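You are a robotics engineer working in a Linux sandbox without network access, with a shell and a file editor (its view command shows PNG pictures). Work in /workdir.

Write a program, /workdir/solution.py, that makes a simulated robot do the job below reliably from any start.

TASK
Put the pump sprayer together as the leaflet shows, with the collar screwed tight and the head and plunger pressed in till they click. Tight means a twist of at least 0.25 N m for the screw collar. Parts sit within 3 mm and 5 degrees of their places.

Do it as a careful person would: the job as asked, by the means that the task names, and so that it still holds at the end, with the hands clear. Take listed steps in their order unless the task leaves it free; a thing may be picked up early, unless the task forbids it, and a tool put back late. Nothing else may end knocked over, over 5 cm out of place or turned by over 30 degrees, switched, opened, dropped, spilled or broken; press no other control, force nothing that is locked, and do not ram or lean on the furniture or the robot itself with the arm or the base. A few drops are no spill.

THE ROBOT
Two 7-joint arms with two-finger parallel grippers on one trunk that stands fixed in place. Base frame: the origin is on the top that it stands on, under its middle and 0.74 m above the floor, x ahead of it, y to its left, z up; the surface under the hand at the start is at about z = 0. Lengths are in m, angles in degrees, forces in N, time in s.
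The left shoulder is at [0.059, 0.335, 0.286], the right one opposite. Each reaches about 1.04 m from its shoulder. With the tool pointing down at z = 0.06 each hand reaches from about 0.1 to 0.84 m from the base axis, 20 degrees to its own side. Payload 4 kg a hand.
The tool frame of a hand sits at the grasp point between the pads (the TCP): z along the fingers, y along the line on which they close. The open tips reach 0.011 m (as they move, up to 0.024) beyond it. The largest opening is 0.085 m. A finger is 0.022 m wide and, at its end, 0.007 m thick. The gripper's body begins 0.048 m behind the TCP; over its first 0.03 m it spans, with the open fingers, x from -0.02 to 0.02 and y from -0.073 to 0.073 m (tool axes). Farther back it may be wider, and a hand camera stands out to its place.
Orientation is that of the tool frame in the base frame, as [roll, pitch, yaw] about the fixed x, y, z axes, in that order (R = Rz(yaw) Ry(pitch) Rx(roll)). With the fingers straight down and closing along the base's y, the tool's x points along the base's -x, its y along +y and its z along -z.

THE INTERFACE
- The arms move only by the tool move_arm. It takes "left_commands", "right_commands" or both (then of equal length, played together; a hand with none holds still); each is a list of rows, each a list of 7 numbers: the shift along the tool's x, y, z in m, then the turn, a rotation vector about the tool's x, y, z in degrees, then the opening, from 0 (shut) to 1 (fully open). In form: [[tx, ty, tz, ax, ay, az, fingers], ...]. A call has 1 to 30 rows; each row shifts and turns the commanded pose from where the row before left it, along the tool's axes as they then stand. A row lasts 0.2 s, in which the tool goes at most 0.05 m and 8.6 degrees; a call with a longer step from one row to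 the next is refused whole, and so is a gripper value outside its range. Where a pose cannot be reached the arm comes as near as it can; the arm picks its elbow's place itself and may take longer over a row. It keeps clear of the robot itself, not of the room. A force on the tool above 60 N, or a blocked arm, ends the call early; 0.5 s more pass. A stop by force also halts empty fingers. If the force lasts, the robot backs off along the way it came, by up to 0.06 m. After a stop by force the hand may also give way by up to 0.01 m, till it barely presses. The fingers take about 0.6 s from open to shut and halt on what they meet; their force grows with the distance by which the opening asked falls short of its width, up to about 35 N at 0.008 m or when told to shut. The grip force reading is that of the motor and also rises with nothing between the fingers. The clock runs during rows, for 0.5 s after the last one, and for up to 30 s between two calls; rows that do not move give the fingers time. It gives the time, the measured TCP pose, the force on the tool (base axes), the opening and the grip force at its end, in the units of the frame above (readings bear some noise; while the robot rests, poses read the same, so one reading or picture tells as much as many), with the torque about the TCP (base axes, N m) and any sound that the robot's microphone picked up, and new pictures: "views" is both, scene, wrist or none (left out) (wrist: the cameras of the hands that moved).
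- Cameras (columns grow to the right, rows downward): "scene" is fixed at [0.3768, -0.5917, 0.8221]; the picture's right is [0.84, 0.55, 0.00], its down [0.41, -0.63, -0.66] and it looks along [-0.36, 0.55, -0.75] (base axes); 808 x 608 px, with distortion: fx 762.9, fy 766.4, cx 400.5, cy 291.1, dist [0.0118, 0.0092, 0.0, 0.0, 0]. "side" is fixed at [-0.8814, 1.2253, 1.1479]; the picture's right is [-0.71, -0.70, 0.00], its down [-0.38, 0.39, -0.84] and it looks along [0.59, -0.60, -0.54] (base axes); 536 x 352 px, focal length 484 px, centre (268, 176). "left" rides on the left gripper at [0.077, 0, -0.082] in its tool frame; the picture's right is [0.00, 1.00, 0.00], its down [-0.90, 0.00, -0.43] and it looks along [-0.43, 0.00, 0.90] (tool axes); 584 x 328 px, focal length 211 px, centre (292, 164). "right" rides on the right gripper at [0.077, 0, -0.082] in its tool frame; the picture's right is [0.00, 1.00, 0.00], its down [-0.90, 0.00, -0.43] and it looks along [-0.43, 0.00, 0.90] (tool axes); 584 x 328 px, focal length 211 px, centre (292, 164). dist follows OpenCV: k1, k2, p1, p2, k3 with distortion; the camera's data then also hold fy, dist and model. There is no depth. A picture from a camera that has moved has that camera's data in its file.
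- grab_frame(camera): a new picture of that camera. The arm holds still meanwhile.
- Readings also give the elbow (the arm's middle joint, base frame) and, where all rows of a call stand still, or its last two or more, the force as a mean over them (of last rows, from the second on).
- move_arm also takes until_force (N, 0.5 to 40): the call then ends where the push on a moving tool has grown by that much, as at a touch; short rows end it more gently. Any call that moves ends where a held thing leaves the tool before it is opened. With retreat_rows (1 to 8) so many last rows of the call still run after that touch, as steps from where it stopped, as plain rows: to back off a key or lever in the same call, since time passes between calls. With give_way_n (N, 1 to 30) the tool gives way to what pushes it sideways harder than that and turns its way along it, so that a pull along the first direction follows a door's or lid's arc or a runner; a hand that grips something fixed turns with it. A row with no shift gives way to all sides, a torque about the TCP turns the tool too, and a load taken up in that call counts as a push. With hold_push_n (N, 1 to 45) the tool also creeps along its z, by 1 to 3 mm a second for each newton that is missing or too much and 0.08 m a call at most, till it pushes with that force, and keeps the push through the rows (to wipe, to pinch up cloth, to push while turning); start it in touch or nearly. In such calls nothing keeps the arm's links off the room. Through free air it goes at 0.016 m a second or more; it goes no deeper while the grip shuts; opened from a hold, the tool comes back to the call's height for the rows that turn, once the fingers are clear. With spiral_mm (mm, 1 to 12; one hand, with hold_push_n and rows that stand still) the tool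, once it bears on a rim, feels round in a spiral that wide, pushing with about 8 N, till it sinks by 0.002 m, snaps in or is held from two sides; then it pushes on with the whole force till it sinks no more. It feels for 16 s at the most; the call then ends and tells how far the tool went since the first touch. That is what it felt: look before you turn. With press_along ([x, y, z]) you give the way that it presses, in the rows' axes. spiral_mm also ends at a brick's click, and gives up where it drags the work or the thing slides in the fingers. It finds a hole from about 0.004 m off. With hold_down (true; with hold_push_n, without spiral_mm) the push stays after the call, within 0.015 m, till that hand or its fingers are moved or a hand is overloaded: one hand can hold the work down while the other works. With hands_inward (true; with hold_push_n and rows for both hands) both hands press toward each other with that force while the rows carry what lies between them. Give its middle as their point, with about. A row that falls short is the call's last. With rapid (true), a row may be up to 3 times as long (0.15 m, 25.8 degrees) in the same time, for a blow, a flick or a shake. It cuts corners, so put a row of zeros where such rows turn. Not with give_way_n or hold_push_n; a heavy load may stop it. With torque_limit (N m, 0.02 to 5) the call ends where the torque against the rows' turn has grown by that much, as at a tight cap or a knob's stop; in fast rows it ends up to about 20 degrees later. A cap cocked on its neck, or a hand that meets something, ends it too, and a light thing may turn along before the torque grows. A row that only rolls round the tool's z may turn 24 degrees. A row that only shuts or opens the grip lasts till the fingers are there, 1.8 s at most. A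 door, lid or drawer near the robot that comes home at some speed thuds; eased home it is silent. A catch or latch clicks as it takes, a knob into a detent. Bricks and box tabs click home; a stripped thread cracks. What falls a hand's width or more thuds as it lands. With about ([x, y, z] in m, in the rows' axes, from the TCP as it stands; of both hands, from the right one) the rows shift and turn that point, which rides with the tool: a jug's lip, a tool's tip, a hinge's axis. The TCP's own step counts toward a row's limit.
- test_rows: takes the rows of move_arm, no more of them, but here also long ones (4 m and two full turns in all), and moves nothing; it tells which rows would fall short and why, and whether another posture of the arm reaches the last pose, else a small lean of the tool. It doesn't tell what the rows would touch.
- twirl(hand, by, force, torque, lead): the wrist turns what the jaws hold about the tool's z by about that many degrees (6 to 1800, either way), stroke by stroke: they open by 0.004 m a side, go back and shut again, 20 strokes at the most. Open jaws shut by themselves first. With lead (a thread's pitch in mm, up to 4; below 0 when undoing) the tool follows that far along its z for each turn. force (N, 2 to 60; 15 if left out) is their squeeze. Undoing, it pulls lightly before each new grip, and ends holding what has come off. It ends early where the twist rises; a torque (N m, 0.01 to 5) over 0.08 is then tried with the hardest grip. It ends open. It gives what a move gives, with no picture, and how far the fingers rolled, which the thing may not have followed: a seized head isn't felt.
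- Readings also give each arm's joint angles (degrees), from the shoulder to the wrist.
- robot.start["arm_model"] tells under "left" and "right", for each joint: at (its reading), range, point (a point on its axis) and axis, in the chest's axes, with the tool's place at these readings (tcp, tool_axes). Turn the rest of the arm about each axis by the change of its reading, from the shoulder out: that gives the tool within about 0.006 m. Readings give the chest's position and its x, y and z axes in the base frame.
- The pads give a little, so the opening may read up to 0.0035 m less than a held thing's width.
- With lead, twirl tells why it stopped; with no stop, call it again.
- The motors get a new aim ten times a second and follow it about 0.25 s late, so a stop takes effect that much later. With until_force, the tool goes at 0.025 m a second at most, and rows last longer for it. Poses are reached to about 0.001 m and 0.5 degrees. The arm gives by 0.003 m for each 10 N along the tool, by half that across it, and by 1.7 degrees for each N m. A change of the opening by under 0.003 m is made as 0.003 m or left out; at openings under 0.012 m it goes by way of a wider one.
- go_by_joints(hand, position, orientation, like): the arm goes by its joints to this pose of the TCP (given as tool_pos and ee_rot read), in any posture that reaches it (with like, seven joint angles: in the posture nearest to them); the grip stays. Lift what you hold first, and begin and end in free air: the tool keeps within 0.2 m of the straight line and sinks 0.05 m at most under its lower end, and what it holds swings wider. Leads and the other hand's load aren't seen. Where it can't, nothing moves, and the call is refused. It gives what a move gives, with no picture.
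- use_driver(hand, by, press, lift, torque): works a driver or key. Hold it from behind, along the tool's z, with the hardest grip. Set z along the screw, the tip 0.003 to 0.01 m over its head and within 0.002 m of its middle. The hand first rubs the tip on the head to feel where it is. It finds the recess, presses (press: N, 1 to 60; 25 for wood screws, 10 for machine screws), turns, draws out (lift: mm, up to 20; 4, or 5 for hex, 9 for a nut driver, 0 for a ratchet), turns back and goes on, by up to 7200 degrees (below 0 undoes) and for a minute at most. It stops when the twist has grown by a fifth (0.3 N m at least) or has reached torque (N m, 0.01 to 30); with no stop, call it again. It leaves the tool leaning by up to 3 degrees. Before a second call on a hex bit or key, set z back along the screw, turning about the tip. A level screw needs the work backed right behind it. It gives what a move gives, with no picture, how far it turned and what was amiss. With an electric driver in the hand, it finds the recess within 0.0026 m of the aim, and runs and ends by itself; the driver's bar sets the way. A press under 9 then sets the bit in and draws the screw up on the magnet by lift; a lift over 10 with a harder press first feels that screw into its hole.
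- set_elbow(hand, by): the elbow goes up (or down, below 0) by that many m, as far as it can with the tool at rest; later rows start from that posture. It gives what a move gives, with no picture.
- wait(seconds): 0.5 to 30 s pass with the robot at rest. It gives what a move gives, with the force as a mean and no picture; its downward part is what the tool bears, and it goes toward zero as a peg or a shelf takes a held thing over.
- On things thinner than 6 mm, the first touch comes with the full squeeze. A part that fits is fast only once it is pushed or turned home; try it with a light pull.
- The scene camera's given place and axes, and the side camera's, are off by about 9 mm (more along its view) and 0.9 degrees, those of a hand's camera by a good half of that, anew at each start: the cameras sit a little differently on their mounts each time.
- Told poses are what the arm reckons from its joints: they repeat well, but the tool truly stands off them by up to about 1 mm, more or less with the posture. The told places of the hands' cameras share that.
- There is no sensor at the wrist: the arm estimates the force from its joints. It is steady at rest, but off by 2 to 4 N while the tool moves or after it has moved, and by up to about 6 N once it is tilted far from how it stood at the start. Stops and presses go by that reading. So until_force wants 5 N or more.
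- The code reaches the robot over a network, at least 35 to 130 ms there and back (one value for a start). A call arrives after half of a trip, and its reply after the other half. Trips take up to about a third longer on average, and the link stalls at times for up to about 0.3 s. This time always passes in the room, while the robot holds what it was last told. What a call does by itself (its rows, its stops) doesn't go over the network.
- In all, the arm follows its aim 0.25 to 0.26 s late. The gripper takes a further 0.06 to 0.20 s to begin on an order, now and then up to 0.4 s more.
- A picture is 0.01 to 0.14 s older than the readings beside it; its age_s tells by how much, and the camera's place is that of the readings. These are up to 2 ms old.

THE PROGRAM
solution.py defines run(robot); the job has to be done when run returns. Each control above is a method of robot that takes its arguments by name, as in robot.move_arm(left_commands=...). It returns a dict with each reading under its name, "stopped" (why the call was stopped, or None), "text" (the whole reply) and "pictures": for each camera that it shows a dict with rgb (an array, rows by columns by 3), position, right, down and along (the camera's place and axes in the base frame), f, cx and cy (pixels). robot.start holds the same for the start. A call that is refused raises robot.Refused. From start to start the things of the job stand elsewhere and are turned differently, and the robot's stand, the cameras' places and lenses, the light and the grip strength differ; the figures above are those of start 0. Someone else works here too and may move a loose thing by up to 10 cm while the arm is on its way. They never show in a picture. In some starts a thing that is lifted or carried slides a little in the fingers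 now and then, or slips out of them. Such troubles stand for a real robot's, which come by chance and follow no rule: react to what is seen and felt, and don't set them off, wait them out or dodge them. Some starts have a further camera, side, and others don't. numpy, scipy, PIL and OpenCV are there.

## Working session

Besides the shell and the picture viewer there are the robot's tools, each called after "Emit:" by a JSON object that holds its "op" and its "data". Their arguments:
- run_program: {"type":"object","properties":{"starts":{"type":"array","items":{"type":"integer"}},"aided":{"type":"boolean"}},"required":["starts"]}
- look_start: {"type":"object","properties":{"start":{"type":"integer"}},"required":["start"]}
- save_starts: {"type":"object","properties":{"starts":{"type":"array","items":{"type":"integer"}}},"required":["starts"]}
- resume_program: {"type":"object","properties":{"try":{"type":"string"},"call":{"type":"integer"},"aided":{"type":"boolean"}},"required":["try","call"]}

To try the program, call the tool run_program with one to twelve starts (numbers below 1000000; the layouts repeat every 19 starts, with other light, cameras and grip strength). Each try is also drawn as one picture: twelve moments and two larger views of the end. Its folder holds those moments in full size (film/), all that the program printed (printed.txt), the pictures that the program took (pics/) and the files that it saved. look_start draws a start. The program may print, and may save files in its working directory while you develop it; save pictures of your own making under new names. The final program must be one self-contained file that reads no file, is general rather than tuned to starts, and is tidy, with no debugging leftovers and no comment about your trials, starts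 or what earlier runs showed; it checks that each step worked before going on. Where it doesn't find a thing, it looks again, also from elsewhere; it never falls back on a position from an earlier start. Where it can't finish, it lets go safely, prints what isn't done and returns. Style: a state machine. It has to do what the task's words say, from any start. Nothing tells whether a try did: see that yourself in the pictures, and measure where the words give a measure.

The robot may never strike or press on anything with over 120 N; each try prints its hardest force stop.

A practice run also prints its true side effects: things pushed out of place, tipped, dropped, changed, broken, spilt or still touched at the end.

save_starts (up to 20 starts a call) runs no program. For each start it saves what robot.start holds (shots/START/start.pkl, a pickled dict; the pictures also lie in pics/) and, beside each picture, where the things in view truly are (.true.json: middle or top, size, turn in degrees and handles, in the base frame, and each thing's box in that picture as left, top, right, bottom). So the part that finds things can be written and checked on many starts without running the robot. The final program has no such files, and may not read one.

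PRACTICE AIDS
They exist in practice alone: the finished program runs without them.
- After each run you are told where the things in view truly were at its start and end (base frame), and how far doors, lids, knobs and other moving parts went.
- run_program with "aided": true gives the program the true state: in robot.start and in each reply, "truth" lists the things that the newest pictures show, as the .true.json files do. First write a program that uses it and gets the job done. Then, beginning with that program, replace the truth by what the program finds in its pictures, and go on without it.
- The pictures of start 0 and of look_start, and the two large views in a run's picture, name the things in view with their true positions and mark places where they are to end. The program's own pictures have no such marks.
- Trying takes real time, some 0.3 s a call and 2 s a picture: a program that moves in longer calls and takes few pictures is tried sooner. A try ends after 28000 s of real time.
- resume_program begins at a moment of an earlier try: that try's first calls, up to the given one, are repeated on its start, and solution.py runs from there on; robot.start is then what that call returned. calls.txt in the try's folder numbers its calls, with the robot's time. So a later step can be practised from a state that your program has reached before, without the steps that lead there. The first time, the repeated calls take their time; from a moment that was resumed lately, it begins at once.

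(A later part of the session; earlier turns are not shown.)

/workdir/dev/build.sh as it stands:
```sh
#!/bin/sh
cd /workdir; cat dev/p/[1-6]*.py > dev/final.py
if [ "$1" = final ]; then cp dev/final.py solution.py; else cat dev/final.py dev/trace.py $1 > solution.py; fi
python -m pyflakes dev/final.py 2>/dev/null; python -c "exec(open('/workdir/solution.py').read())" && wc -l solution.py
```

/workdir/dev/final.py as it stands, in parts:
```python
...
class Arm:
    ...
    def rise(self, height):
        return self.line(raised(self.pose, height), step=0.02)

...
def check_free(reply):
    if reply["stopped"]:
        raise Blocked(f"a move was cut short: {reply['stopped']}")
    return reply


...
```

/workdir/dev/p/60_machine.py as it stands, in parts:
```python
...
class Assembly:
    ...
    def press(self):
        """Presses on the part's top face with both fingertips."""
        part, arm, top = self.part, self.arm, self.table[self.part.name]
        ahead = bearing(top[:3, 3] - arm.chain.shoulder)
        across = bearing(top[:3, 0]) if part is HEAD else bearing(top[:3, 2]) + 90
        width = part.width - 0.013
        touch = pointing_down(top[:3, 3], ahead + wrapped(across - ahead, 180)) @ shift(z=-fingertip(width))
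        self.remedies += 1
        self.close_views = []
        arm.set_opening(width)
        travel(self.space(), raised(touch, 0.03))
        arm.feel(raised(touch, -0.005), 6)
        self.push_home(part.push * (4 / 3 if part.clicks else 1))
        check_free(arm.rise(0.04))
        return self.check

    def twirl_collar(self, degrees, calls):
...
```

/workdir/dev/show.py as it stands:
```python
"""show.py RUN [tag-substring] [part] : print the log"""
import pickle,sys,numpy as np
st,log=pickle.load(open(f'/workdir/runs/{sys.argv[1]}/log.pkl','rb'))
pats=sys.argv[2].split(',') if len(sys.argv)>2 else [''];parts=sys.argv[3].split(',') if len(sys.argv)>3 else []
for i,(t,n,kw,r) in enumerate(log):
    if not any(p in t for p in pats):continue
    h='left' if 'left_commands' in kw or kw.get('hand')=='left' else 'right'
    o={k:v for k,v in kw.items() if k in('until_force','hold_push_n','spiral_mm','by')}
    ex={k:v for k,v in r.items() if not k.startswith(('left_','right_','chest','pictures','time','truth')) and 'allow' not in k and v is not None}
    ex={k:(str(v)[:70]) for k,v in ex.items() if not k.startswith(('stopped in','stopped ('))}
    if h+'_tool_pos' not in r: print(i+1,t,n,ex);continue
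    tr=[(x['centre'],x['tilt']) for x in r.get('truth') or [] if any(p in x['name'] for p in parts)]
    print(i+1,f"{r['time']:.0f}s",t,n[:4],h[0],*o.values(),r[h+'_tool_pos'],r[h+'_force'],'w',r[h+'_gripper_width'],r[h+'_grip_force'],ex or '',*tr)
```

Emit:
{"op": "run_program", "data": {"starts": [15,26,30,49,106,111,113,114,115,116,117,118], "aided": true}}

```text
start 15: the program ran to its end; ended at 594 s after 182 calls; force stops 0; side effects: none; picture: runs/019_start15/film.png
truly, at the start (base frame, m): neck seal middle [0.152, 0.093, 0.006], turned -56.0 degrees; pump barrel middle [0.23, 0.22, 0.092], turned -90.0 degrees; screw collar middle [0.05, -0.132, 0.011], turned -96.0 degrees; sprayer head middle [0.25, -0.298, 0.025], turned -90.0 degrees; pump plunger middle [0.23, 0.16, 0.099], turned -90.0 degrees; sprayer leaflet middle [0.418, -0.058, 0.133], turned -81.0 degrees; sprayer bottle middle [0.21, -0.05, 0.069], turned -90.0 degrees; glass polish tub middle [0.58, 0.47, 0.045], turned -72.0 degrees
truly, at the end (base frame, m): neck seal middle [0.21, -0.051, 0.127], turned -69.0 degrees; pump barrel middle [0.21, -0.051, 0.095], turned -93.0 degrees; screw collar middle [0.21, -0.05, 0.13], turned -76.0 degrees; sprayer head middle [0.21, -0.049, 0.156], turned -90.0 degrees; pump plunger middle [0.21, -0.051, 0.142], turned -120.0 degrees
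The sprayer is assembled.

start 26: the program ran to its end; ended at 555 s after 168 calls; force stops 0; side effects: none; picture: runs/019_start26/film.png
truly, at the start (base frame, m): neck seal middle [0.212, 0.108, 0.006], turned -67.0 degrees; pump barrel middle [0.23, 0.27, 0.092], turned -90.0 degrees; screw collar middle [0.013, -0.108, 0.011], turned -66.0 degrees; sprayer head middle [0.25, -0.248, 0.025], turned -90.0 degrees; pump plunger middle [0.23, 0.21, 0.099], turned -90.0 degrees; sprayer leaflet middle [0.481, 0.056, 0.133], turned -101.0 degrees; sprayer bottle middle [0.21, 0.0, 0.069], turned -90.0 degrees
truly, at the end (base frame, m): neck seal middle [0.21, 0.001, 0.127], turned -84.0 degrees; pump barrel middle [0.211, 0.001, 0.095], turned -99.0 degrees; screw collar middle [0.21, 0.0, 0.13], turned -43.0 degrees; sprayer head middle [0.211, 0.003, 0.157], turned -90.0 degrees; pump plunger middle [0.211, 0.001, 0.142], turned -121.0 degrees; glass polish tub middle [0.58, 0.52, 0.045], turned -72.0 degrees
The sprayer is assembled.

start 30: the program ran to its end; ended at 637 s after 203 calls; force stops 0; side effects: none; picture: runs/019_start30/film.png
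truly, at the start (base frame, m): neck seal middle [0.168, 0.168, 0.006], turned -108.0 degrees; pump barrel middle [0.23, 0.27, 0.092], turned -90.0 degrees; screw collar middle [0.129, -0.101, 0.011], turned -94.0 degrees; sprayer head middle [0.25, -0.248, 0.025], turned -90.0 degrees; pump plunger middle [0.23, 0.21, 0.099], turned -90.0 degrees; sprayer leaflet middle [0.404, -0.103, 0.133], turned -90.0 degrees; sprayer bottle middle [0.21, 0.0, 0.069], turned -90.0 degrees; glass polish tub middle [0.58, 0.52, 0.045], turned -72.0 degrees
truly, at the end (base frame, m): neck seal middle [0.209, 0.0, 0.127], turned -139.0 degrees; pump barrel middle [0.209, 0.0, 0.095], turned -99.0 degrees; screw collar middle [0.21, 0.0, 0.13], turned -71.0 degrees; sprayer head middle [0.209, 0.002, 0.157], turned -91.0 degrees; pump plunger middle [0.209, 0.0, 0.142], turned -120.0 degrees; glass polish tub middle [0.58, 0.52, 0.045], turned -72.0 degrees
lift (barrel): it has slipped out of the fingers
approach (collar): it is not where it was last seen
The sprayer is assembled.

start 49: the program ran to its end; ended at 557 s after 172 calls; force stops 0; side effects: none; picture: runs/019_start49/film.png
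truly, at the start (base frame, m): neck seal middle [0.168, 0.168, 0.006], turned -108.0 degrees; pump barrel middle [0.23, 0.27, 0.092], turned -90.0 degrees; screw collar middle [0.129, -0.101, 0.011], turned -94.0 degrees; sprayer head middle [0.25, -0.248, 0.025], turned -90.0 degrees; pump plunger middle [0.23, 0.21, 0.099], turned -90.0 degrees; sprayer leaflet middle [0.404, -0.103, 0.133], turned -90.0 degrees; glass polish tub middle [0.58, 0.52, 0.045], turned -72.0 degrees; sprayer bottle middle [0.21, 0.0, 0.069], turned -90.0 degrees
truly, at the end (base frame, m): neck seal middle [0.211, -0.001, 0.127], turned -123.0 degrees; pump barrel middle [0.211, -0.001, 0.095], turned -101.0 degrees; screw collar middle [0.21, 0.0, 0.13], turned -98.0 degrees; sprayer head middle [0.212, 0.001, 0.157], turned -91.0 degrees; pump plunger middle [0.211, -0.001, 0.142], turned -120.0 degrees; glass polish tub middle [0.58, 0.52, 0.045], turned -72.0 degrees
The sprayer is assembled.

start 106: the program ran to its end; ended at 584 s after 182 calls; force stops 0; side effects: none; picture: runs/019_start106/film.png
truly, at the start (base frame, m): neck seal middle [0.168, 0.168, 0.006], turned -108.0 degrees; pump barrel middle [0.23, 0.27, 0.092], turned -90.0 degrees; screw collar middle [0.129, -0.101, 0.011], turned -94.0 degrees; sprayer head middle [0.25, -0.248, 0.025], turned -90.0 degrees; pump plunger middle [0.23, 0.21, 0.099], turned -90.0 degrees; sprayer leaflet middle [0.404, -0.103, 0.133], turned -90.0 degrees; sprayer bottle middle [0.21, 0.0, 0.069], turned -90.0 degrees
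truly, at the end (base frame, m): neck seal middle [0.21, -0.001, 0.127], turned -120.0 degrees; pump barrel middle [0.21, -0.001, 0.095], turned -93.0 degrees; screw collar middle [0.21, 0.0, 0.13], turned -98.0 degrees; sprayer head middle [0.21, 0.002, 0.156], turned -91.0 degrees; pump plunger middle [0.21, -0.001, 0.142], turned -120.0 degrees; glass polish tub middle [0.58, 0.52, 0.045], turned -72.0 degrees
The sprayer is assembled.

start 111: the program ran to its end; ended at 614 s after 184 calls; force stops 0; side effects: none; picture: runs/019_start111/film.png
truly, at the start (base frame, m): neck seal middle [0.038, 0.217, 0.006], turned -113.0 degrees; pump barrel middle [0.23, 0.27, 0.092], turned -90.0 degrees; screw collar middle [0.034, -0.193, 0.011], turned -76.0 degrees; sprayer head middle [0.25, -0.248, 0.025], turned -90.0 degrees; pump plunger middle [0.23, 0.21, 0.099], turned -90.0 degrees; sprayer leaflet middle [0.451, -0.062, 0.133], turned -73.0 degrees; sprayer bottle middle [0.21, 0.0, 0.069], turned -90.0 degrees; glass polish tub middle [0.58, 0.52, 0.045], turned -72.0 degrees
truly, at the end (base frame, m): neck seal middle [0.21, -0.001, 0.127], turned -140.0 degrees; pump barrel middle [0.21, -0.001, 0.095], turned -96.0 degrees; screw collar middle [0.21, -0.001, 0.13], turned -63.0 degrees; sprayer head middle [0.21, 0.001, 0.157], turned -90.0 degrees; pump plunger middle [0.21, -0.001, 0.142], turned -120.0 degrees; glass polish tub middle [0.58, 0.52, 0.045], turned -72.0 degrees
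approach (seal): it is not where it was last seen
The sprayer is assembled.

start 113: the program ran to its end; ended at 554 s after 168 calls; force stops 0; side effects: none; picture: runs/019_start113/film.png
truly, at the start (base frame, m): neck seal middle [0.039, 0.197, 0.006], turned -101.0 degrees; pump barrel middle [0.23, 0.27, 0.092], turned -90.0 degrees; screw collar middle [0.089, -0.16, 0.011], turned -78.0 degrees; sprayer head middle [0.25, -0.248, 0.025], turned -90.0 degrees; pump plunger middle [0.23, 0.21, 0.099], turned -90.0 degrees; sprayer leaflet middle [0.453, 0.074, 0.133], turned -109.0 degrees; sprayer bottle middle [0.21, 0.0, 0.069], turned -90.0 degrees; glass polish tub middle [0.58, 0.52, 0.045], turned -72.0 degrees
truly, at the end (base frame, m): neck seal middle [0.21, -0.001, 0.127], turned -130.0 degrees; pump barrel middle [0.21, -0.002, 0.095], turned -100.0 degrees; screw collar middle [0.21, 0.0, 0.13], turned -64.0 degrees; sprayer head middle [0.21, 0.0, 0.156], turned -90.0 degrees; pump plunger middle [0.21, -0.002, 0.142], turned -120.0 degrees; glass polish tub middle [0.58, 0.52, 0.045], turned -72.0 degrees
The sprayer is assembled.

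start 114: the program ran to its end; ended at 677 s after 201 calls; force stops 0; side effects: none; picture: runs/019_start114/film.png
truly, at the start (base frame, m): neck seal middle [0.061, 0.23, 0.006], turned -125.0 degrees; pump barrel middle [0.18, 0.32, 0.092], turned -90.0 degrees; screw collar middle [0.074, -0.215, 0.011], turned -102.0 degrees; sprayer head middle [0.2, -0.198, 0.025], turned -90.0 degrees; pump plunger middle [0.18, 0.26, 0.099], turned -90.0 degrees; sprayer leaflet middle [0.372, -0.073, 0.133], turned -87.0 degrees; glass polish tub middle [0.53, 0.57, 0.045], turned -72.0 degrees; sprayer bottle middle [0.16, 0.05, 0.069], turned -90.0 degrees
truly, at the end (base frame, m): neck seal middle [0.16, 0.049, 0.127], turned -130.0 degrees; pump barrel middle [0.16, 0.049, 0.095], turned -70.0 degrees; screw collar middle [0.16, 0.05, 0.13], turned -98.0 degrees; sprayer head middle [0.16, 0.051, 0.156], turned -90.0 degrees; pump plunger middle [0.16, 0.049, 0.142], turned -101.0 degrees; glass polish tub middle [0.53, 0.57, 0.045], turned -72.0 degrees
press (head): a move was cut short: stopped in row 2 (left hand): the held thing left the tool; the commanded pose is now the measured one
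The sprayer is assembled.

start 115: the program ran to its end; ended at 545 s after 166 calls; force stops 0; side effects: none; picture: runs/019_start115/film.png
truly, at the start (base frame, m): neck seal middle [0.095, 0.189, 0.006], turned -88.0 degrees; pump barrel middle [0.23, 0.27, 0.092], turned -90.0 degrees; screw collar middle [0.131, -0.245, 0.011], turned -59.0 degrees; sprayer head middle [0.25, -0.248, 0.025], turned -90.0 degrees; pump plunger middle [0.23, 0.21, 0.099], turned -90.0 degrees; sprayer leaflet middle [0.476, -0.063, 0.133], turned -97.0 degrees; sprayer bottle middle [0.21, 0.0, 0.069], turned -90.0 degrees
truly, at the end (base frame, m): neck seal middle [0.21, 0.001, 0.127], turned -120.0 degrees; pump barrel middle [0.21, 0.001, 0.095], turned -101.0 degrees; screw collar middle [0.21, 0.0, 0.13], turned -63.0 degrees; sprayer head middle [0.211, 0.003, 0.157], turned -90.0 degrees; pump plunger middle [0.21, 0.001, 0.142], turned -120.0 degrees; glass polish tub middle [0.58, 0.52, 0.045], turned -72.0 degrees
The sprayer is assembled.

start 116: the program ran to its end; ended at 556 s after 170 calls; force stops 0; side effects: none; picture: runs/019_start116/film.png
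truly, at the start (base frame, m): neck seal middle [0.111, 0.189, 0.006], turned -61.0 degrees; pump barrel middle [0.23, 0.27, 0.092], turned -90.0 degrees; screw collar middle [0.132, -0.137, 0.011], turned -85.0 degrees; sprayer head middle [0.25, -0.248, 0.025], turned -90.0 degrees; pump plunger middle [0.23, 0.21, 0.099], turned -90.0 degrees; sprayer leaflet middle [0.483, -0.043, 0.133], turned -74.0 degrees; glass polish tub middle [0.58, 0.52, 0.045], turned -72.0 degrees; sprayer bottle middle [0.21, 0.0, 0.069], turned -90.0 degrees
truly, at the end (base frame, m): neck seal middle [0.211, 0.0, 0.127], turned -92.0 degrees; pump barrel middle [0.211, 0.001, 0.095], turned -100.0 degrees; screw collar middle [0.21, 0.0, 0.13], turned -93.0 degrees; sprayer head middle [0.211, 0.003, 0.157], turned -91.0 degrees; pump plunger middle [0.211, 0.001, 0.142], turned -120.0 degrees; glass polish tub middle [0.58, 0.52, 0.045], turned -72.0 degrees
The sprayer is assembled.

start 117: the program ran to its end; ended at 558 s after 169 calls; force stops 0; side effects: none; picture: runs/019_start117/film.png
truly, at the start (base frame, m): neck seal middle [0.215, 0.111, 0.006], turned -83.0 degrees; pump barrel middle [0.23, 0.27, 0.092], turned -90.0 degrees; screw collar middle [0.162, -0.128, 0.011], turned -128.0 degrees; sprayer head middle [0.25, -0.248, 0.025], turned -90.0 degrees; pump plunger middle [0.23, 0.21, 0.099], turned -90.0 degrees; sprayer leaflet middle [0.472, -0.028, 0.133], turned -99.0 degrees; sprayer bottle middle [0.21, 0.0, 0.069], turned -90.0 degrees; glass polish tub middle [0.58, 0.52, 0.045], turned -72.0 degrees
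truly, at the end (base frame, m): neck seal middle [0.209, 0.0, 0.127], turned -115.0 degrees; pump barrel middle [0.209, 0.0, 0.095], turned -91.0 degrees; screw collar middle [0.21, 0.0, 0.13], turned -131.0 degrees; sprayer head middle [0.209, 0.002, 0.157], turned -90.0 degrees; pump plunger middle [0.209, 0.0, 0.142], turned -120.0 degrees; glass polish tub middle [0.58, 0.52, 0.045], turned -72.0 degrees
The sprayer is assembled.

start 118: the program ran to its end; ended at 557 s after 168 calls; force stops 0; side effects: none; picture: runs/019_start118/film.png
truly, at the start (base frame, m): neck seal middle [0.162, 0.144, 0.006], turned -112.0 degrees; pump barrel middle [0.23, 0.27, 0.092], turned -90.0 degrees; screw collar middle [0.011, -0.11, 0.011], turned -68.0 degrees; sprayer head middle [0.25, -0.248, 0.025], turned -90.0 degrees; pump plunger middle [0.23, 0.21, 0.099], turned -90.0 degrees; sprayer leaflet middle [0.501, -0.122, 0.133], turned -81.0 degrees; sprayer bottle middle [0.21, 0.0, 0.069], turned -90.0 degrees
truly, at the end (base frame, m): neck seal middle [0.211, 0.0, 0.127], turned -128.0 degrees; pump barrel middle [0.211, -0.001, 0.095], turned -93.0 degrees; screw collar middle [0.21, 0.0, 0.13], turned -46.0 degrees; sprayer head middle [0.211, 0.001, 0.157], turned -90.0 degrees; pump plunger middle [0.211, -0.001, 0.142], turned -120.0 degrees; glass polish tub middle [0.58, 0.52, 0.045], turned -72.0 degrees
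The sprayer is assembled.
```

```bash
cd /workdir; export OMP_NUM_THREADS=1; python dev/show.py 019_start114 head: head 2>&1 | cut -c1-260 | head -50; python dev/notes.py 019_start114 135 190; python dev/show.py 019_start30 barrel:lift,barrel:recover barrel 2>&1 | cut -c1-260 | head -40
```

```text
127 470s head:approach move l [0.1597, 0.05, 0.2156] [-0.2, 0.8, 0.5] w 0.0604 0.1  ([0.2, -0.198, 0.025], 0)
128 476s head:approach go_b l [0.2015, -0.1989, 0.0992] [-0.6, 0.2, 0.6] w 0.0604 0.0  ([0.2, -0.198, 0.025], 0)
129 477s head:approach move l [0.2015, -0.1988, 0.0993] [-0.6, 0.1, 0.8] w 0.0604 0.1  ([0.2, -0.198, 0.025], 0)
130 479s head:take move l [0.2005, -0.2009, 0.0719] [0.0, -2.4, 1.2] w 0.0604 0.1  ([0.2, -0.198, 0.025], 0)
131 481s head:take move l 10 [0.2, -0.2003, 0.0392] [-1.6, -1.1, 1.5] w 0.0604 0.1  ([0.2, -0.198, 0.025], 0)
132 481s head:take move l [0.2001, -0.2003, 0.0396] [-1.6, -1.1, 1.4] w 0.0604 0.0  ([0.2, -0.198, 0.025], 0)
133 483s head:take move l [0.2001, -0.2004, 0.0397] [-1.7, -1.1, 1.4] w 0.038 30.9  ([0.2, -0.198, 0.025], 0)
134 486s head:lift move l 12 [0.2004, -0.2008, 0.0899] [-0.8, -1.6, -1.5] w 0.038 30.3  ([0.2, -0.198, 0.075], 0)
135 489s head:carry go_b l [0.1613, 0.0494, 0.2686] [-0.4, -0.7, -1.2] w 0.038 31.0  ([0.161, 0.052, 0.253], 0)
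136 490s head:carry move l [0.1612, 0.0491, 0.2289] [-1.5, 0.6, 1.9] w 0.038 30.6  ([0.161, 0.051, 0.214], 0)
137 491s head:carry move l [0.161, 0.0492, 0.2292] [-1.5, 0.5, 1.6] w 0.038 31.1  ([0.161, 0.051, 0.214], 0)
138 492s head:fit move l [0.1607, 0.05, 0.2151] [-0.4, -0.5, 0.8] w 0.038 30.3  ([0.161, 0.052, 0.2], 0)
139 493s head:fit move l 7 [0.1614, 0.0486, 0.207] [0.3, -0.2, 0.4] w 0.038 30.8  ([0.161, 0.051, 0.192], 0)
140 495s head:fit move l 7 [0.1606, 0.0487, 0.1906] [0.5, 1.8, 0.4] w 0.038 30.4 {'stopped': 'stopped in row 6 (left hand): the force on the tool changed by as much'} ([0.161, 0.051, 0.175], 0)
141 497s head:fit move l 30.0 [0.161, 0.0475, 0.1781] [-3.9, 4.1, 24.1] w 0.038 30.7  ([0.161, 0.051, 0.167], 2)
142 499s head:fit move l 30.0 [0.1611, 0.0466, 0.1694] [-5.4, 2.4, 28.1] w 0.038 29.9  ([0.161, 0.051, 0.166], 2)
143 502s head:fit move l 30.0 [0.1611, 0.0465, 0.1682] [-5.3, 2.6, 29.6] w 0.038 29.5  ([0.161, 0.051, 0.166], 2)
144 504s head:fit move l 30.0 [0.1611, 0.0464, 0.1681] [-5.3, 2.6, 29.3] w 0.038 29.7  ([0.161, 0.051, 0.166], 2)
145 506s head:fit move l [0.161, 0.0465, 0.1681] [0.5, 0.0, 0.6] w 0.0604 0.1  ([0.161, 0.051, 0.166], 2)
146 507s head:fit move l [0.1613, 0.0487, 0.2159] [-1.1, -0.2, 0.2] w 0.0604 0.1  ([0.161, 0.051, 0.166], 2)
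147 508s head:check move l [0.1612, 0.0487, 0.2159] [-0.8, -0.6, 0.3] w 0.0851 0.0  ([0.161, 0.051, 0.166], 2)
148 513s head:check go_b l [0.1604, 0.0495, 0.2171] [1.1, -0.8, -0.5] w 0.0851 0.1  ([0.161, 0.051, 0.166], 2)
149 514s head:check move l [0.1604, 0.0495, 0.2171] [1.1, -0.7, -0.4] w 0.0851 0.0  ([0.161, 0.051, 0.166], 2)
150 524s head:check go_b l [0.1605, 0.0498, 0.217] [-0.3, -1.4, 0.6] w 0.0851 0.0  ([0.161, 0.051, 0.166], 2)
151 524s head:check move l [0.1605, 0.0498, 0.2169] [-0.4, -1.1, 0.5] w 0.0851 0.0  ([0.161, 0.051, 0.166], 2)
152 528s head:press move l [0.1605, 0.0498, 0.2169] [-0.5, -1.2, 0.5] w 0.0248 0.1  ([0.161, 0.051, 0.166], 2)
153 529s head:press move l [0.1606, 0.05, 0.2582] [-0.6, -1.5, -0.5] w 0.0248 0.1  ([0.161, 0.051, 0.166], 2)
154 536s head:press go_b l [0.1614, 0.0494, 0.234] [-0.1, -0.3, -0.1] w 0.0248 0.0  ([0.161, 0.051, 0.166], 2)
155 538s head:press move l 6 [0.1616, 0.0492, 0.2054] [-1.3, 0.5, 1.2] w 0.0244 0.1 {'stopped': 'stopped in row 7 (left hand): the force on the tool changed by as much'} ([0.161, 0.051, 0.166], 2)
156 540s head:press move l 40.0 [0.1619, 0.0483, 0.1955] [-1.6, 9.7, 41.8] w 0.0231 3.0 {'heard': 'snap'} ([0.161, 0.05, 0.156], 0)
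157 541s head:press move l [0.1613, 0.0488, 0.2027] [-1.4, -0.7, -0.6] w 0.0251 0.1 {'stopped': 'stopped in row 2 (left hand): the held thing left the tool; the comman'} ([0.161, 0.051, 0.156], 0)
158 542s head:recover move l [0.1614, 0.0489, 0.2026] [-1.3, -0.7, -0.6] w 0.0601 0.1  ([0.161, 0.051, 0.156], 0)
159 544s head:recover move l [0.1609, 0.0494, 0.2626] [0.3, 0.1, -0.5] w 0.0604 0.1  ([0.161, 0.051, 0.156], 0)
160 545s head:search move l [0.1609, 0.0493, 0.2625] [0.2, 0.5, -0.4] w 0.0851 0.0  ([0.161, 0.051, 0.156], 0)
161 550s head:search go_b l [0.2199, -0.0002, 0.3597] [-1.4, -0.5, -0.9] w 0.0851 0.0  ([0.161, 0.051, 0.156], 0)
162 551s head:search move l [0.2199, -0.0001, 0.3594] [-1.3, -0.6, -0.8] w 0.0851 0.0  ([0.161, 0.051, 0.156], 0)
163 552s head:search move l [0.2199, -0.0001, 0.3594] [-1.3, -0.7, -0.8] w 0.0851 0.1  ([0.161, 0.051, 0.156], 0)
164 563s head:search go_b l [0.2004, 0.0002, 0.3598] [-0.3, -0.1, -0.4] w 0.0851 0.1  ([0.161, 0.051, 0.156], 0)
165 564s head:search move l [0.2004, 0.0002, 0.3599] [-0.2, -0.1, -0.5] w 0.0851 0.1  ([0.161, 0.051, 0.156], 0)
166 568s head:check move l [0.2004, 0.0002, 0.3598] [-0.2, -0.1, -0.4] w 0.0851 0.1  ([0.161, 0.051, 0.156], 0)
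167 571s head:check go_b l [0.16, 0.0496, 0.218] [-1.9, -0.7, 0.0] w 0.0851 0.1  ([0.161, 0.051, 0.156], 0)
168 572s head:check move l [0.1601, 0.0496, 0.2179] [-1.9, -0.8, 0.1] w 0.0851 0.0  ([0.161, 0.051, 0.156], 0)
169 582s head:check go_b l [0.1603, 0.0498, 0.2173] [-0.8, -0.4, -1.0] w 0.0851 0.1  ([0.161, 0.051, 0.156], 0)
170 582s head:check move l [0.1603, 0.0498, 0.2173] [-1.0, -0.4, -1.1] w 0.0851 0.1  ([0.161, 0.051, 0.156], 0)
137 491s cpu1 l head carry est [0.161 0.051 0.214] t0 err [ 0.  -0.1 -0. ] t0 0.87 
146 507s cpu0 l head fit est [0.161 0.048 0.153] t1 
151 524s cpu2 l head check est [0.161 0.051 0.165] t2 err [ 0.1 -0.4 -1.3] t2 0.79 
157 541s cpu0 l head press est [0.161 0.051 0.165] t2 a move was cut short: stopped in row 2 (left hand): the held
159 544s cpu0 l head recover est [0.161 0.051 0.165] t2 err [ 0.1 -0.4  8.7] t0 
165 564s cpu3 l head search est [0.16  0.051 0.155] t0 err [-0.6 -0.  -1. ] t0 0.88 
170 582s cpu2 l head check est [0.161 0.051 0.156] t1 err [-0.3 -0.3 -0.4] t0 0.79 
181 622s cpu1 r plunger approach est [0.181 0.26  0.099] t0 err [ 0.7 -0.1  0. ] t0 0.74 
185 627s cpu0 r plunger take est [0.181 0.261 0.099] t0 
186 632s cpu0 r plunger lift est [0.181 0.26  0.209] t0 err [ 1.7 -0.2 -0.4] t0 
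188 635s cpu0 r plunger carry est [0.161 0.049 0.257] t0 err [ 1.6 -0.4  0.1] t0 0.77 
66 214s barrel:lift move r 12 [0.2302, 0.2708, 0.2033] [-1.4, 1.3, -1.4] w 0.0 28.3 {'stopped': 'stopped in row 8 (right hand): the held thing left the tool; the comma'} ([0.23, 0.27, 0.092], 0)
67 215s barrel:recover move r [0.2302, 0.2708, 0.203] [-1.0, 1.2, -1.8] w 0.0464 0.0  ([0.23, 0.27, 0.092], 0)
68 217s barrel:recover move r [0.23, 0.2702, 0.2636] [-1.8, 0.8, -1.6] w 0.0464 0.0  ([0.23, 0.27, 0.092], 0)
82 253s barrel:lift move r 12 [0.2297, 0.2697, 0.3014] [-0.5, -0.3, -1.9] w 0.0212 34.7  ([0.23, 0.269, 0.227], 0)
```

```bash
cd /workdir; python - <<'E'
def sub(path, old, new, count=1):
    s=open(path).read()
    assert old in s, (path, old)
    open(path,'w').write(s.replace(old,new,count))
m='dev/p/60_machine.py'
sub(m,'''        check_free(arm.rise(0.04))
        return self.check
''','''        arm.rise(0.04)
        return self.check
''')
E
dev/build.sh
```

```text
1502 solution.py
```

Emit:
{"op": "run_program", "data": {"starts": [119,120,121,122,123,124,125,126,127,128,129,130], "aided": true}}

```text
start 119: the program ran to its end; ended at 554 s after 167 calls; force stops 0; side effects: none; picture: runs/020_start119/film.png
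truly, at the start (base frame, m): neck seal middle [0.032, 0.084, 0.006], turned -73.0 degrees; pump barrel middle [0.23, 0.27, 0.092], turned -90.0 degrees; screw collar middle [0.072, -0.177, 0.011], turned -78.0 degrees; sprayer head middle [0.25, -0.248, 0.025], turned -90.0 degrees; pump plunger middle [0.23, 0.21, 0.099], turned -90.0 degrees; sprayer leaflet middle [0.443, 0.076, 0.133], turned -91.0 degrees; sprayer bottle middle [0.21, 0.0, 0.069], turned -90.0 degrees
truly, at the end (base frame, m): pump barrel middle [0.21, 0.0, 0.095], turned -99.0 degrees; screw collar middle [0.21, 0.0, 0.13], turned -63.0 degrees; sprayer head middle [0.21, 0.002, 0.157], turned -90.0 degrees; pump plunger middle [0.21, 0.0, 0.142], turned -120.0 degrees; glass polish tub middle [0.58, 0.52, 0.045], turned -72.0 degrees
The sprayer is assembled.

start 120: the program ran to its end; ended at 641 s after 189 calls; force stops 0; side effects: none; picture: runs/020_start120/film.png
truly, at the start (base frame, m): neck seal middle [0.095, 0.066, 0.006], turned -108.0 degrees; pump barrel middle [0.23, 0.27, 0.092], turned -90.0 degrees; screw collar middle [0.103, -0.151, 0.011], turned -61.0 degrees; sprayer head middle [0.25, -0.248, 0.025], turned -90.0 degrees; pump plunger middle [0.23, 0.21, 0.099], turned -90.0 degrees; sprayer leaflet middle [0.447, 0.098, 0.133], turned -98.0 degrees; sprayer bottle middle [0.21, 0.0, 0.069], turned -90.0 degrees
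truly, at the end (base frame, m): neck seal middle [0.209, 0.0, 0.127], turned -119.0 degrees; pump barrel middle [0.209, 0.0, 0.095], turned -92.0 degrees; screw collar middle [0.21, 0.0, 0.13], turned 51.0 degrees; sprayer head middle [0.209, 0.002, 0.157], turned -91.0 degrees; pump plunger middle [0.209, 0.0, 0.142], turned -120.0 degrees; glass polish tub middle [0.58, 0.52, 0.045], turned -72.0 degrees
take (collar): it is not where it was last seen
The sprayer is assembled.

start 121: the program ran to its end; ended at 591 s after 180 calls; force stops 0; side effects: none; picture: runs/020_start121/film.png
truly, at the start (base frame, m): neck seal middle [0.212, 0.108, 0.006], turned -67.0 degrees; pump barrel middle [0.23, 0.27, 0.092], turned -90.0 degrees; screw collar middle [0.013, -0.108, 0.011], turned -66.0 degrees; sprayer head middle [0.25, -0.248, 0.025], turned -90.0 degrees; pump plunger middle [0.23, 0.21, 0.099], turned -90.0 degrees; sprayer leaflet middle [0.481, 0.056, 0.133], turned -101.0 degrees; sprayer bottle middle [0.21, 0.0, 0.069], turned -90.0 degrees
truly, at the end (base frame, m): neck seal middle [0.211, 0.0, 0.127], turned -86.0 degrees; pump barrel middle [0.212, 0.0, 0.095], turned -97.0 degrees; screw collar middle [0.21, 0.0, 0.13], turned -46.0 degrees; sprayer head middle [0.212, 0.002, 0.156], turned -90.0 degrees; pump plunger middle [0.212, 0.0, 0.142], turned -120.0 degrees; glass polish tub middle [0.58, 0.52, 0.045], turned -72.0 degrees
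approach (seal): it is not where it was last seen
The sprayer is assembled.

start 122: the program ran to its end; ended at 557 s after 170 calls; force stops 0; side effects: none; picture: runs/020_start122/film.png
truly, at the start (base frame, m): neck seal middle [0.081, 0.244, 0.006], turned -93.0 degrees; pump barrel middle [0.23, 0.27, 0.092], turned -90.0 degrees; screw collar middle [0.089, -0.197, 0.011], turned -69.0 degrees; sprayer head middle [0.25, -0.248, 0.025], turned -90.0 degrees; pump plunger middle [0.23, 0.21, 0.099], turned -90.0 degrees; sprayer leaflet middle [0.467, -0.084, 0.133], turned -70.0 degrees; glass polish tub middle [0.58, 0.52, 0.045], turned -72.0 degrees; sprayer bottle middle [0.21, 0.0, 0.069], turned -90.0 degrees
truly, at the end (base frame, m): pump barrel middle [0.21, 0.0, 0.095], turned -99.0 degrees; screw collar middle [0.21, 0.0, 0.13], turned -62.0 degrees; sprayer head middle [0.21, 0.002, 0.156], turned -90.0 degrees; pump plunger middle [0.21, 0.0, 0.142], turned -127.0 degrees; glass polish tub middle [0.58, 0.52, 0.045], turned -72.0 degrees
The sprayer is assembled.

start 123: the program ran to its end; ended at 556 s after 169 calls; force stops 0; side effects: none; picture: runs/020_start123/film.png
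truly, at the start (base frame, m): neck seal middle [0.145, 0.13, 0.006], turned -110.0 degrees; pump barrel middle [0.23, 0.17, 0.092], turned -90.0 degrees; screw collar middle [0.036, -0.176, 0.011], turned -91.0 degrees; sprayer head middle [0.25, -0.348, 0.025], turned -90.0 degrees; pump plunger middle [0.23, 0.11, 0.099], turned -90.0 degrees; sprayer leaflet middle [0.503, -0.011, 0.133], turned -98.0 degrees; sprayer bottle middle [0.21, -0.1, 0.069], turned -90.0 degrees
truly, at the end (base frame, m): neck seal middle [0.21, -0.101, 0.127], turned -137.0 degrees; pump barrel middle [0.211, -0.101, 0.095], turned -97.0 degrees; screw collar middle [0.21, -0.1, 0.13], turned -73.0 degrees; sprayer head middle [0.211, -0.099, 0.156], turned -91.0 degrees; pump plunger middle [0.211, -0.101, 0.142], turned -100.0 degrees
The sprayer is assembled.

start 124: the program ran to its end; ended at 617 s after 191 calls; force stops 0; side effects: none; picture: runs/020_start124/film.png
truly, at the start (base frame, m): neck seal middle [0.139, 0.11, 0.006], turned -58.0 degrees; pump barrel middle [0.23, 0.27, 0.092], turned -90.0 degrees; screw collar middle [0.11, -0.227, 0.011], turned -52.0 degrees; sprayer head middle [0.25, -0.248, 0.025], turned -90.0 degrees; pump plunger middle [0.23, 0.21, 0.099], turned -90.0 degrees; sprayer bottle middle [0.21, 0.0, 0.069], turned -90.0 degrees; sprayer leaflet middle [0.531, 0.068, 0.133], turned -90.0 degrees
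truly, at the end (base frame, m): neck seal middle [0.211, -0.001, 0.127], turned -40.0 degrees; pump barrel middle [0.211, -0.001, 0.095], turned -97.0 degrees; screw collar middle [0.21, 0.0, 0.13], turned -56.0 degrees; sprayer head middle [0.211, 0.001, 0.157], turned -90.0 degrees; pump plunger middle [0.211, -0.001, 0.142], turned -120.0 degrees; glass polish tub middle [0.58, 0.52, 0.045], turned -72.0 degrees
take (seal): it is not where it was last seen
The sprayer is assembled.

start 125: the program ran to its end; ended at 614 s after 183 calls; force stops 0; side effects: none; picture: runs/020_start125/film.png
truly, at the start (base frame, m): neck seal middle [0.168, 0.168, 0.006], turned -108.0 degrees; pump barrel middle [0.23, 0.27, 0.092], turned -90.0 degrees; screw collar middle [0.129, -0.101, 0.011], turned -94.0 degrees; sprayer head middle [0.25, -0.248, 0.025], turned -90.0 degrees; pump plunger middle [0.23, 0.21, 0.099], turned -90.0 degrees; sprayer leaflet middle [0.404, -0.103, 0.133], turned -90.0 degrees; sprayer bottle middle [0.21, 0.0, 0.069], turned -90.0 degrees
truly, at the end (base frame, m): neck seal middle [0.21, -0.001, 0.127], turned -118.0 degrees; pump barrel middle [0.21, -0.001, 0.095], turned -94.0 degrees; screw collar middle [0.21, 0.0, 0.13], turned -97.0 degrees; sprayer head middle [0.211, 0.001, 0.157], turned -90.0 degrees; pump plunger middle [0.21, -0.001, 0.142], turned -120.0 degrees
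The sprayer is assembled.

start 126: the program ran to its end; ended at 730 s after 231 calls; force stops 0; side effects: none; picture: runs/020_start126/film.png
truly, at the start (base frame, m): neck seal middle [0.055, 0.111, 0.006], turned -81.0 degrees; pump barrel middle [0.23, 0.27, 0.092], turned -90.0 degrees; screw collar middle [0.034, -0.103, 0.011], turned -82.0 degrees; sprayer head middle [0.25, -0.248, 0.025], turned -90.0 degrees; pump plunger middle [0.23, 0.21, 0.099], turned -90.0 degrees; sprayer leaflet middle [0.452, -0.031, 0.133], turned -74.0 degrees; sprayer bottle middle [0.21, 0.0, 0.069], turned -90.0 degrees
truly, at the end (base frame, m): neck seal middle [0.209, 0.0, 0.127], turned -91.0 degrees; pump barrel middle [0.209, 0.0, 0.095], turned -93.0 degrees; screw collar middle [0.21, -0.001, 0.13], turned -66.0 degrees; sprayer head middle [0.209, 0.002, 0.157], turned -90.0 degrees; pump plunger middle [0.209, 0.0, 0.142], turned -120.0 degrees; glass polish tub middle [0.58, 0.52, 0.045], turned -72.0 degrees
take (seal): it is not where it was last seen
The sprayer is assembled.

start 127: the program ran to its end; ended at 557 s after 168 calls; force stops 0; side effects: none; picture: runs/020_start127/film.png
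truly, at the start (base frame, m): neck seal middle [0.115, 0.158, 0.006], turned -56.0 degrees; pump barrel middle [0.23, 0.27, 0.092], turned -90.0 degrees; screw collar middle [0.167, -0.179, 0.011], turned -122.0 degrees; sprayer head middle [0.25, -0.248, 0.025], turned -90.0 degrees; pump plunger middle [0.23, 0.21, 0.099], turned -90.0 degrees; sprayer leaflet middle [0.482, 0.116, 0.133], turned -72.0 degrees; sprayer bottle middle [0.21, 0.0, 0.069], turned -90.0 degrees
truly, at the end (base frame, m): neck seal middle [0.21, 0.0, 0.127], turned -69.0 degrees; pump barrel middle [0.209, 0.0, 0.095], turned -98.0 degrees; screw collar middle [0.21, 0.0, 0.13], turned -126.0 degrees; sprayer head middle [0.209, 0.002, 0.157], turned -90.0 degrees; pump plunger middle [0.209, 0.0, 0.142], turned -120.0 degrees; glass polish tub middle [0.58, 0.52, 0.045], turned -72.0 degrees
The sprayer is assembled.

start 128: the program ran to its end; ended at 566 s after 174 calls; force stops 0; side effects: none; picture: runs/020_start128/film.png
truly, at the start (base frame, m): neck seal middle [0.13, 0.23, 0.006], turned -97.0 degrees; pump barrel middle [0.23, 0.27, 0.092], turned -90.0 degrees; screw collar middle [0.111, -0.144, 0.011], turned -113.0 degrees; sprayer head middle [0.25, -0.248, 0.025], turned -90.0 degrees; pump plunger middle [0.23, 0.21, 0.099], turned -90.0 degrees; sprayer leaflet middle [0.394, 0.057, 0.133], turned -90.0 degrees; glass polish tub middle [0.58, 0.52, 0.045], turned -72.0 degrees; sprayer bottle middle [0.21, 0.0, 0.069], turned -90.0 degrees
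truly, at the end (base frame, m): neck seal middle [0.21, 0.0, 0.127], turned -109.0 degrees; pump barrel middle [0.211, 0.0, 0.095], turned -99.0 degrees; screw collar middle [0.21, 0.0, 0.13], turned -120.0 degrees; sprayer head middle [0.211, 0.002, 0.157], turned -90.0 degrees; pump plunger middle [0.211, 0.0, 0.142], turned -120.0 degrees; glass polish tub middle [0.58, 0.52, 0.045], turned -72.0 degrees
The sprayer is assembled.

start 129: the program ran to its end; ended at 594 s after 186 calls; force stops 0; side effects: none; picture: runs/020_start129/film.png
truly, at the start (base frame, m): neck seal middle [0.152, 0.093, 0.006], turned -56.0 degrees; pump barrel middle [0.23, 0.22, 0.092], turned -90.0 degrees; screw collar middle [0.05, -0.132, 0.011], turned -96.0 degrees; sprayer head middle [0.25, -0.298, 0.025], turned -90.0 degrees; pump plunger middle [0.23, 0.16, 0.099], turned -90.0 degrees; sprayer leaflet middle [0.418, -0.058, 0.133], turned -81.0 degrees; sprayer bottle middle [0.21, -0.05, 0.069], turned -90.0 degrees
truly, at the end (base frame, m): neck seal middle [0.211, -0.051, 0.127], turned -93.0 degrees; pump barrel middle [0.211, -0.052, 0.095], turned -99.0 degrees; screw collar middle [0.21, -0.05, 0.13], turned -75.0 degrees; sprayer head middle [0.211, -0.05, 0.157], turned -90.0 degrees; pump plunger middle [0.211, -0.052, 0.142], turned -120.0 degrees
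take (seal): it is not where it was last seen
The sprayer is assembled.

start 130: the program ran to its end; ended at 546 s after 170 calls; force stops 0; side effects: none; picture: runs/020_start130/film.png
truly, at the start (base frame, m): neck seal middle [0.038, 0.217, 0.006], turned -113.0 degrees; pump barrel middle [0.23, 0.27, 0.092], turned -90.0 degrees; screw collar middle [0.034, -0.193, 0.011], turned -76.0 degrees; sprayer head middle [0.25, -0.248, 0.025], turned -90.0 degrees; pump plunger middle [0.23, 0.21, 0.099], turned -90.0 degrees; sprayer leaflet middle [0.451, -0.062, 0.133], turned -73.0 degrees; sprayer bottle middle [0.21, 0.0, 0.069], turned -90.0 degrees; glass polish tub middle [0.58, 0.52, 0.045], turned -72.0 degrees
truly, at the end (base frame, m): neck seal middle [0.209, 0.0, 0.127], turned -144.0 degrees; pump barrel middle [0.209, 0.0, 0.095], turned -100.0 degrees; screw collar middle [0.21, 0.0, 0.13], turned -64.0 degrees; sprayer head middle [0.209, 0.002, 0.156], turned -90.0 degrees; pump plunger middle [0.209, 0.0, 0.142], turned -120.0 degrees; glass polish tub middle [0.58, 0.52, 0.045], turned -72.0 degrees
The sprayer is assembled.
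```

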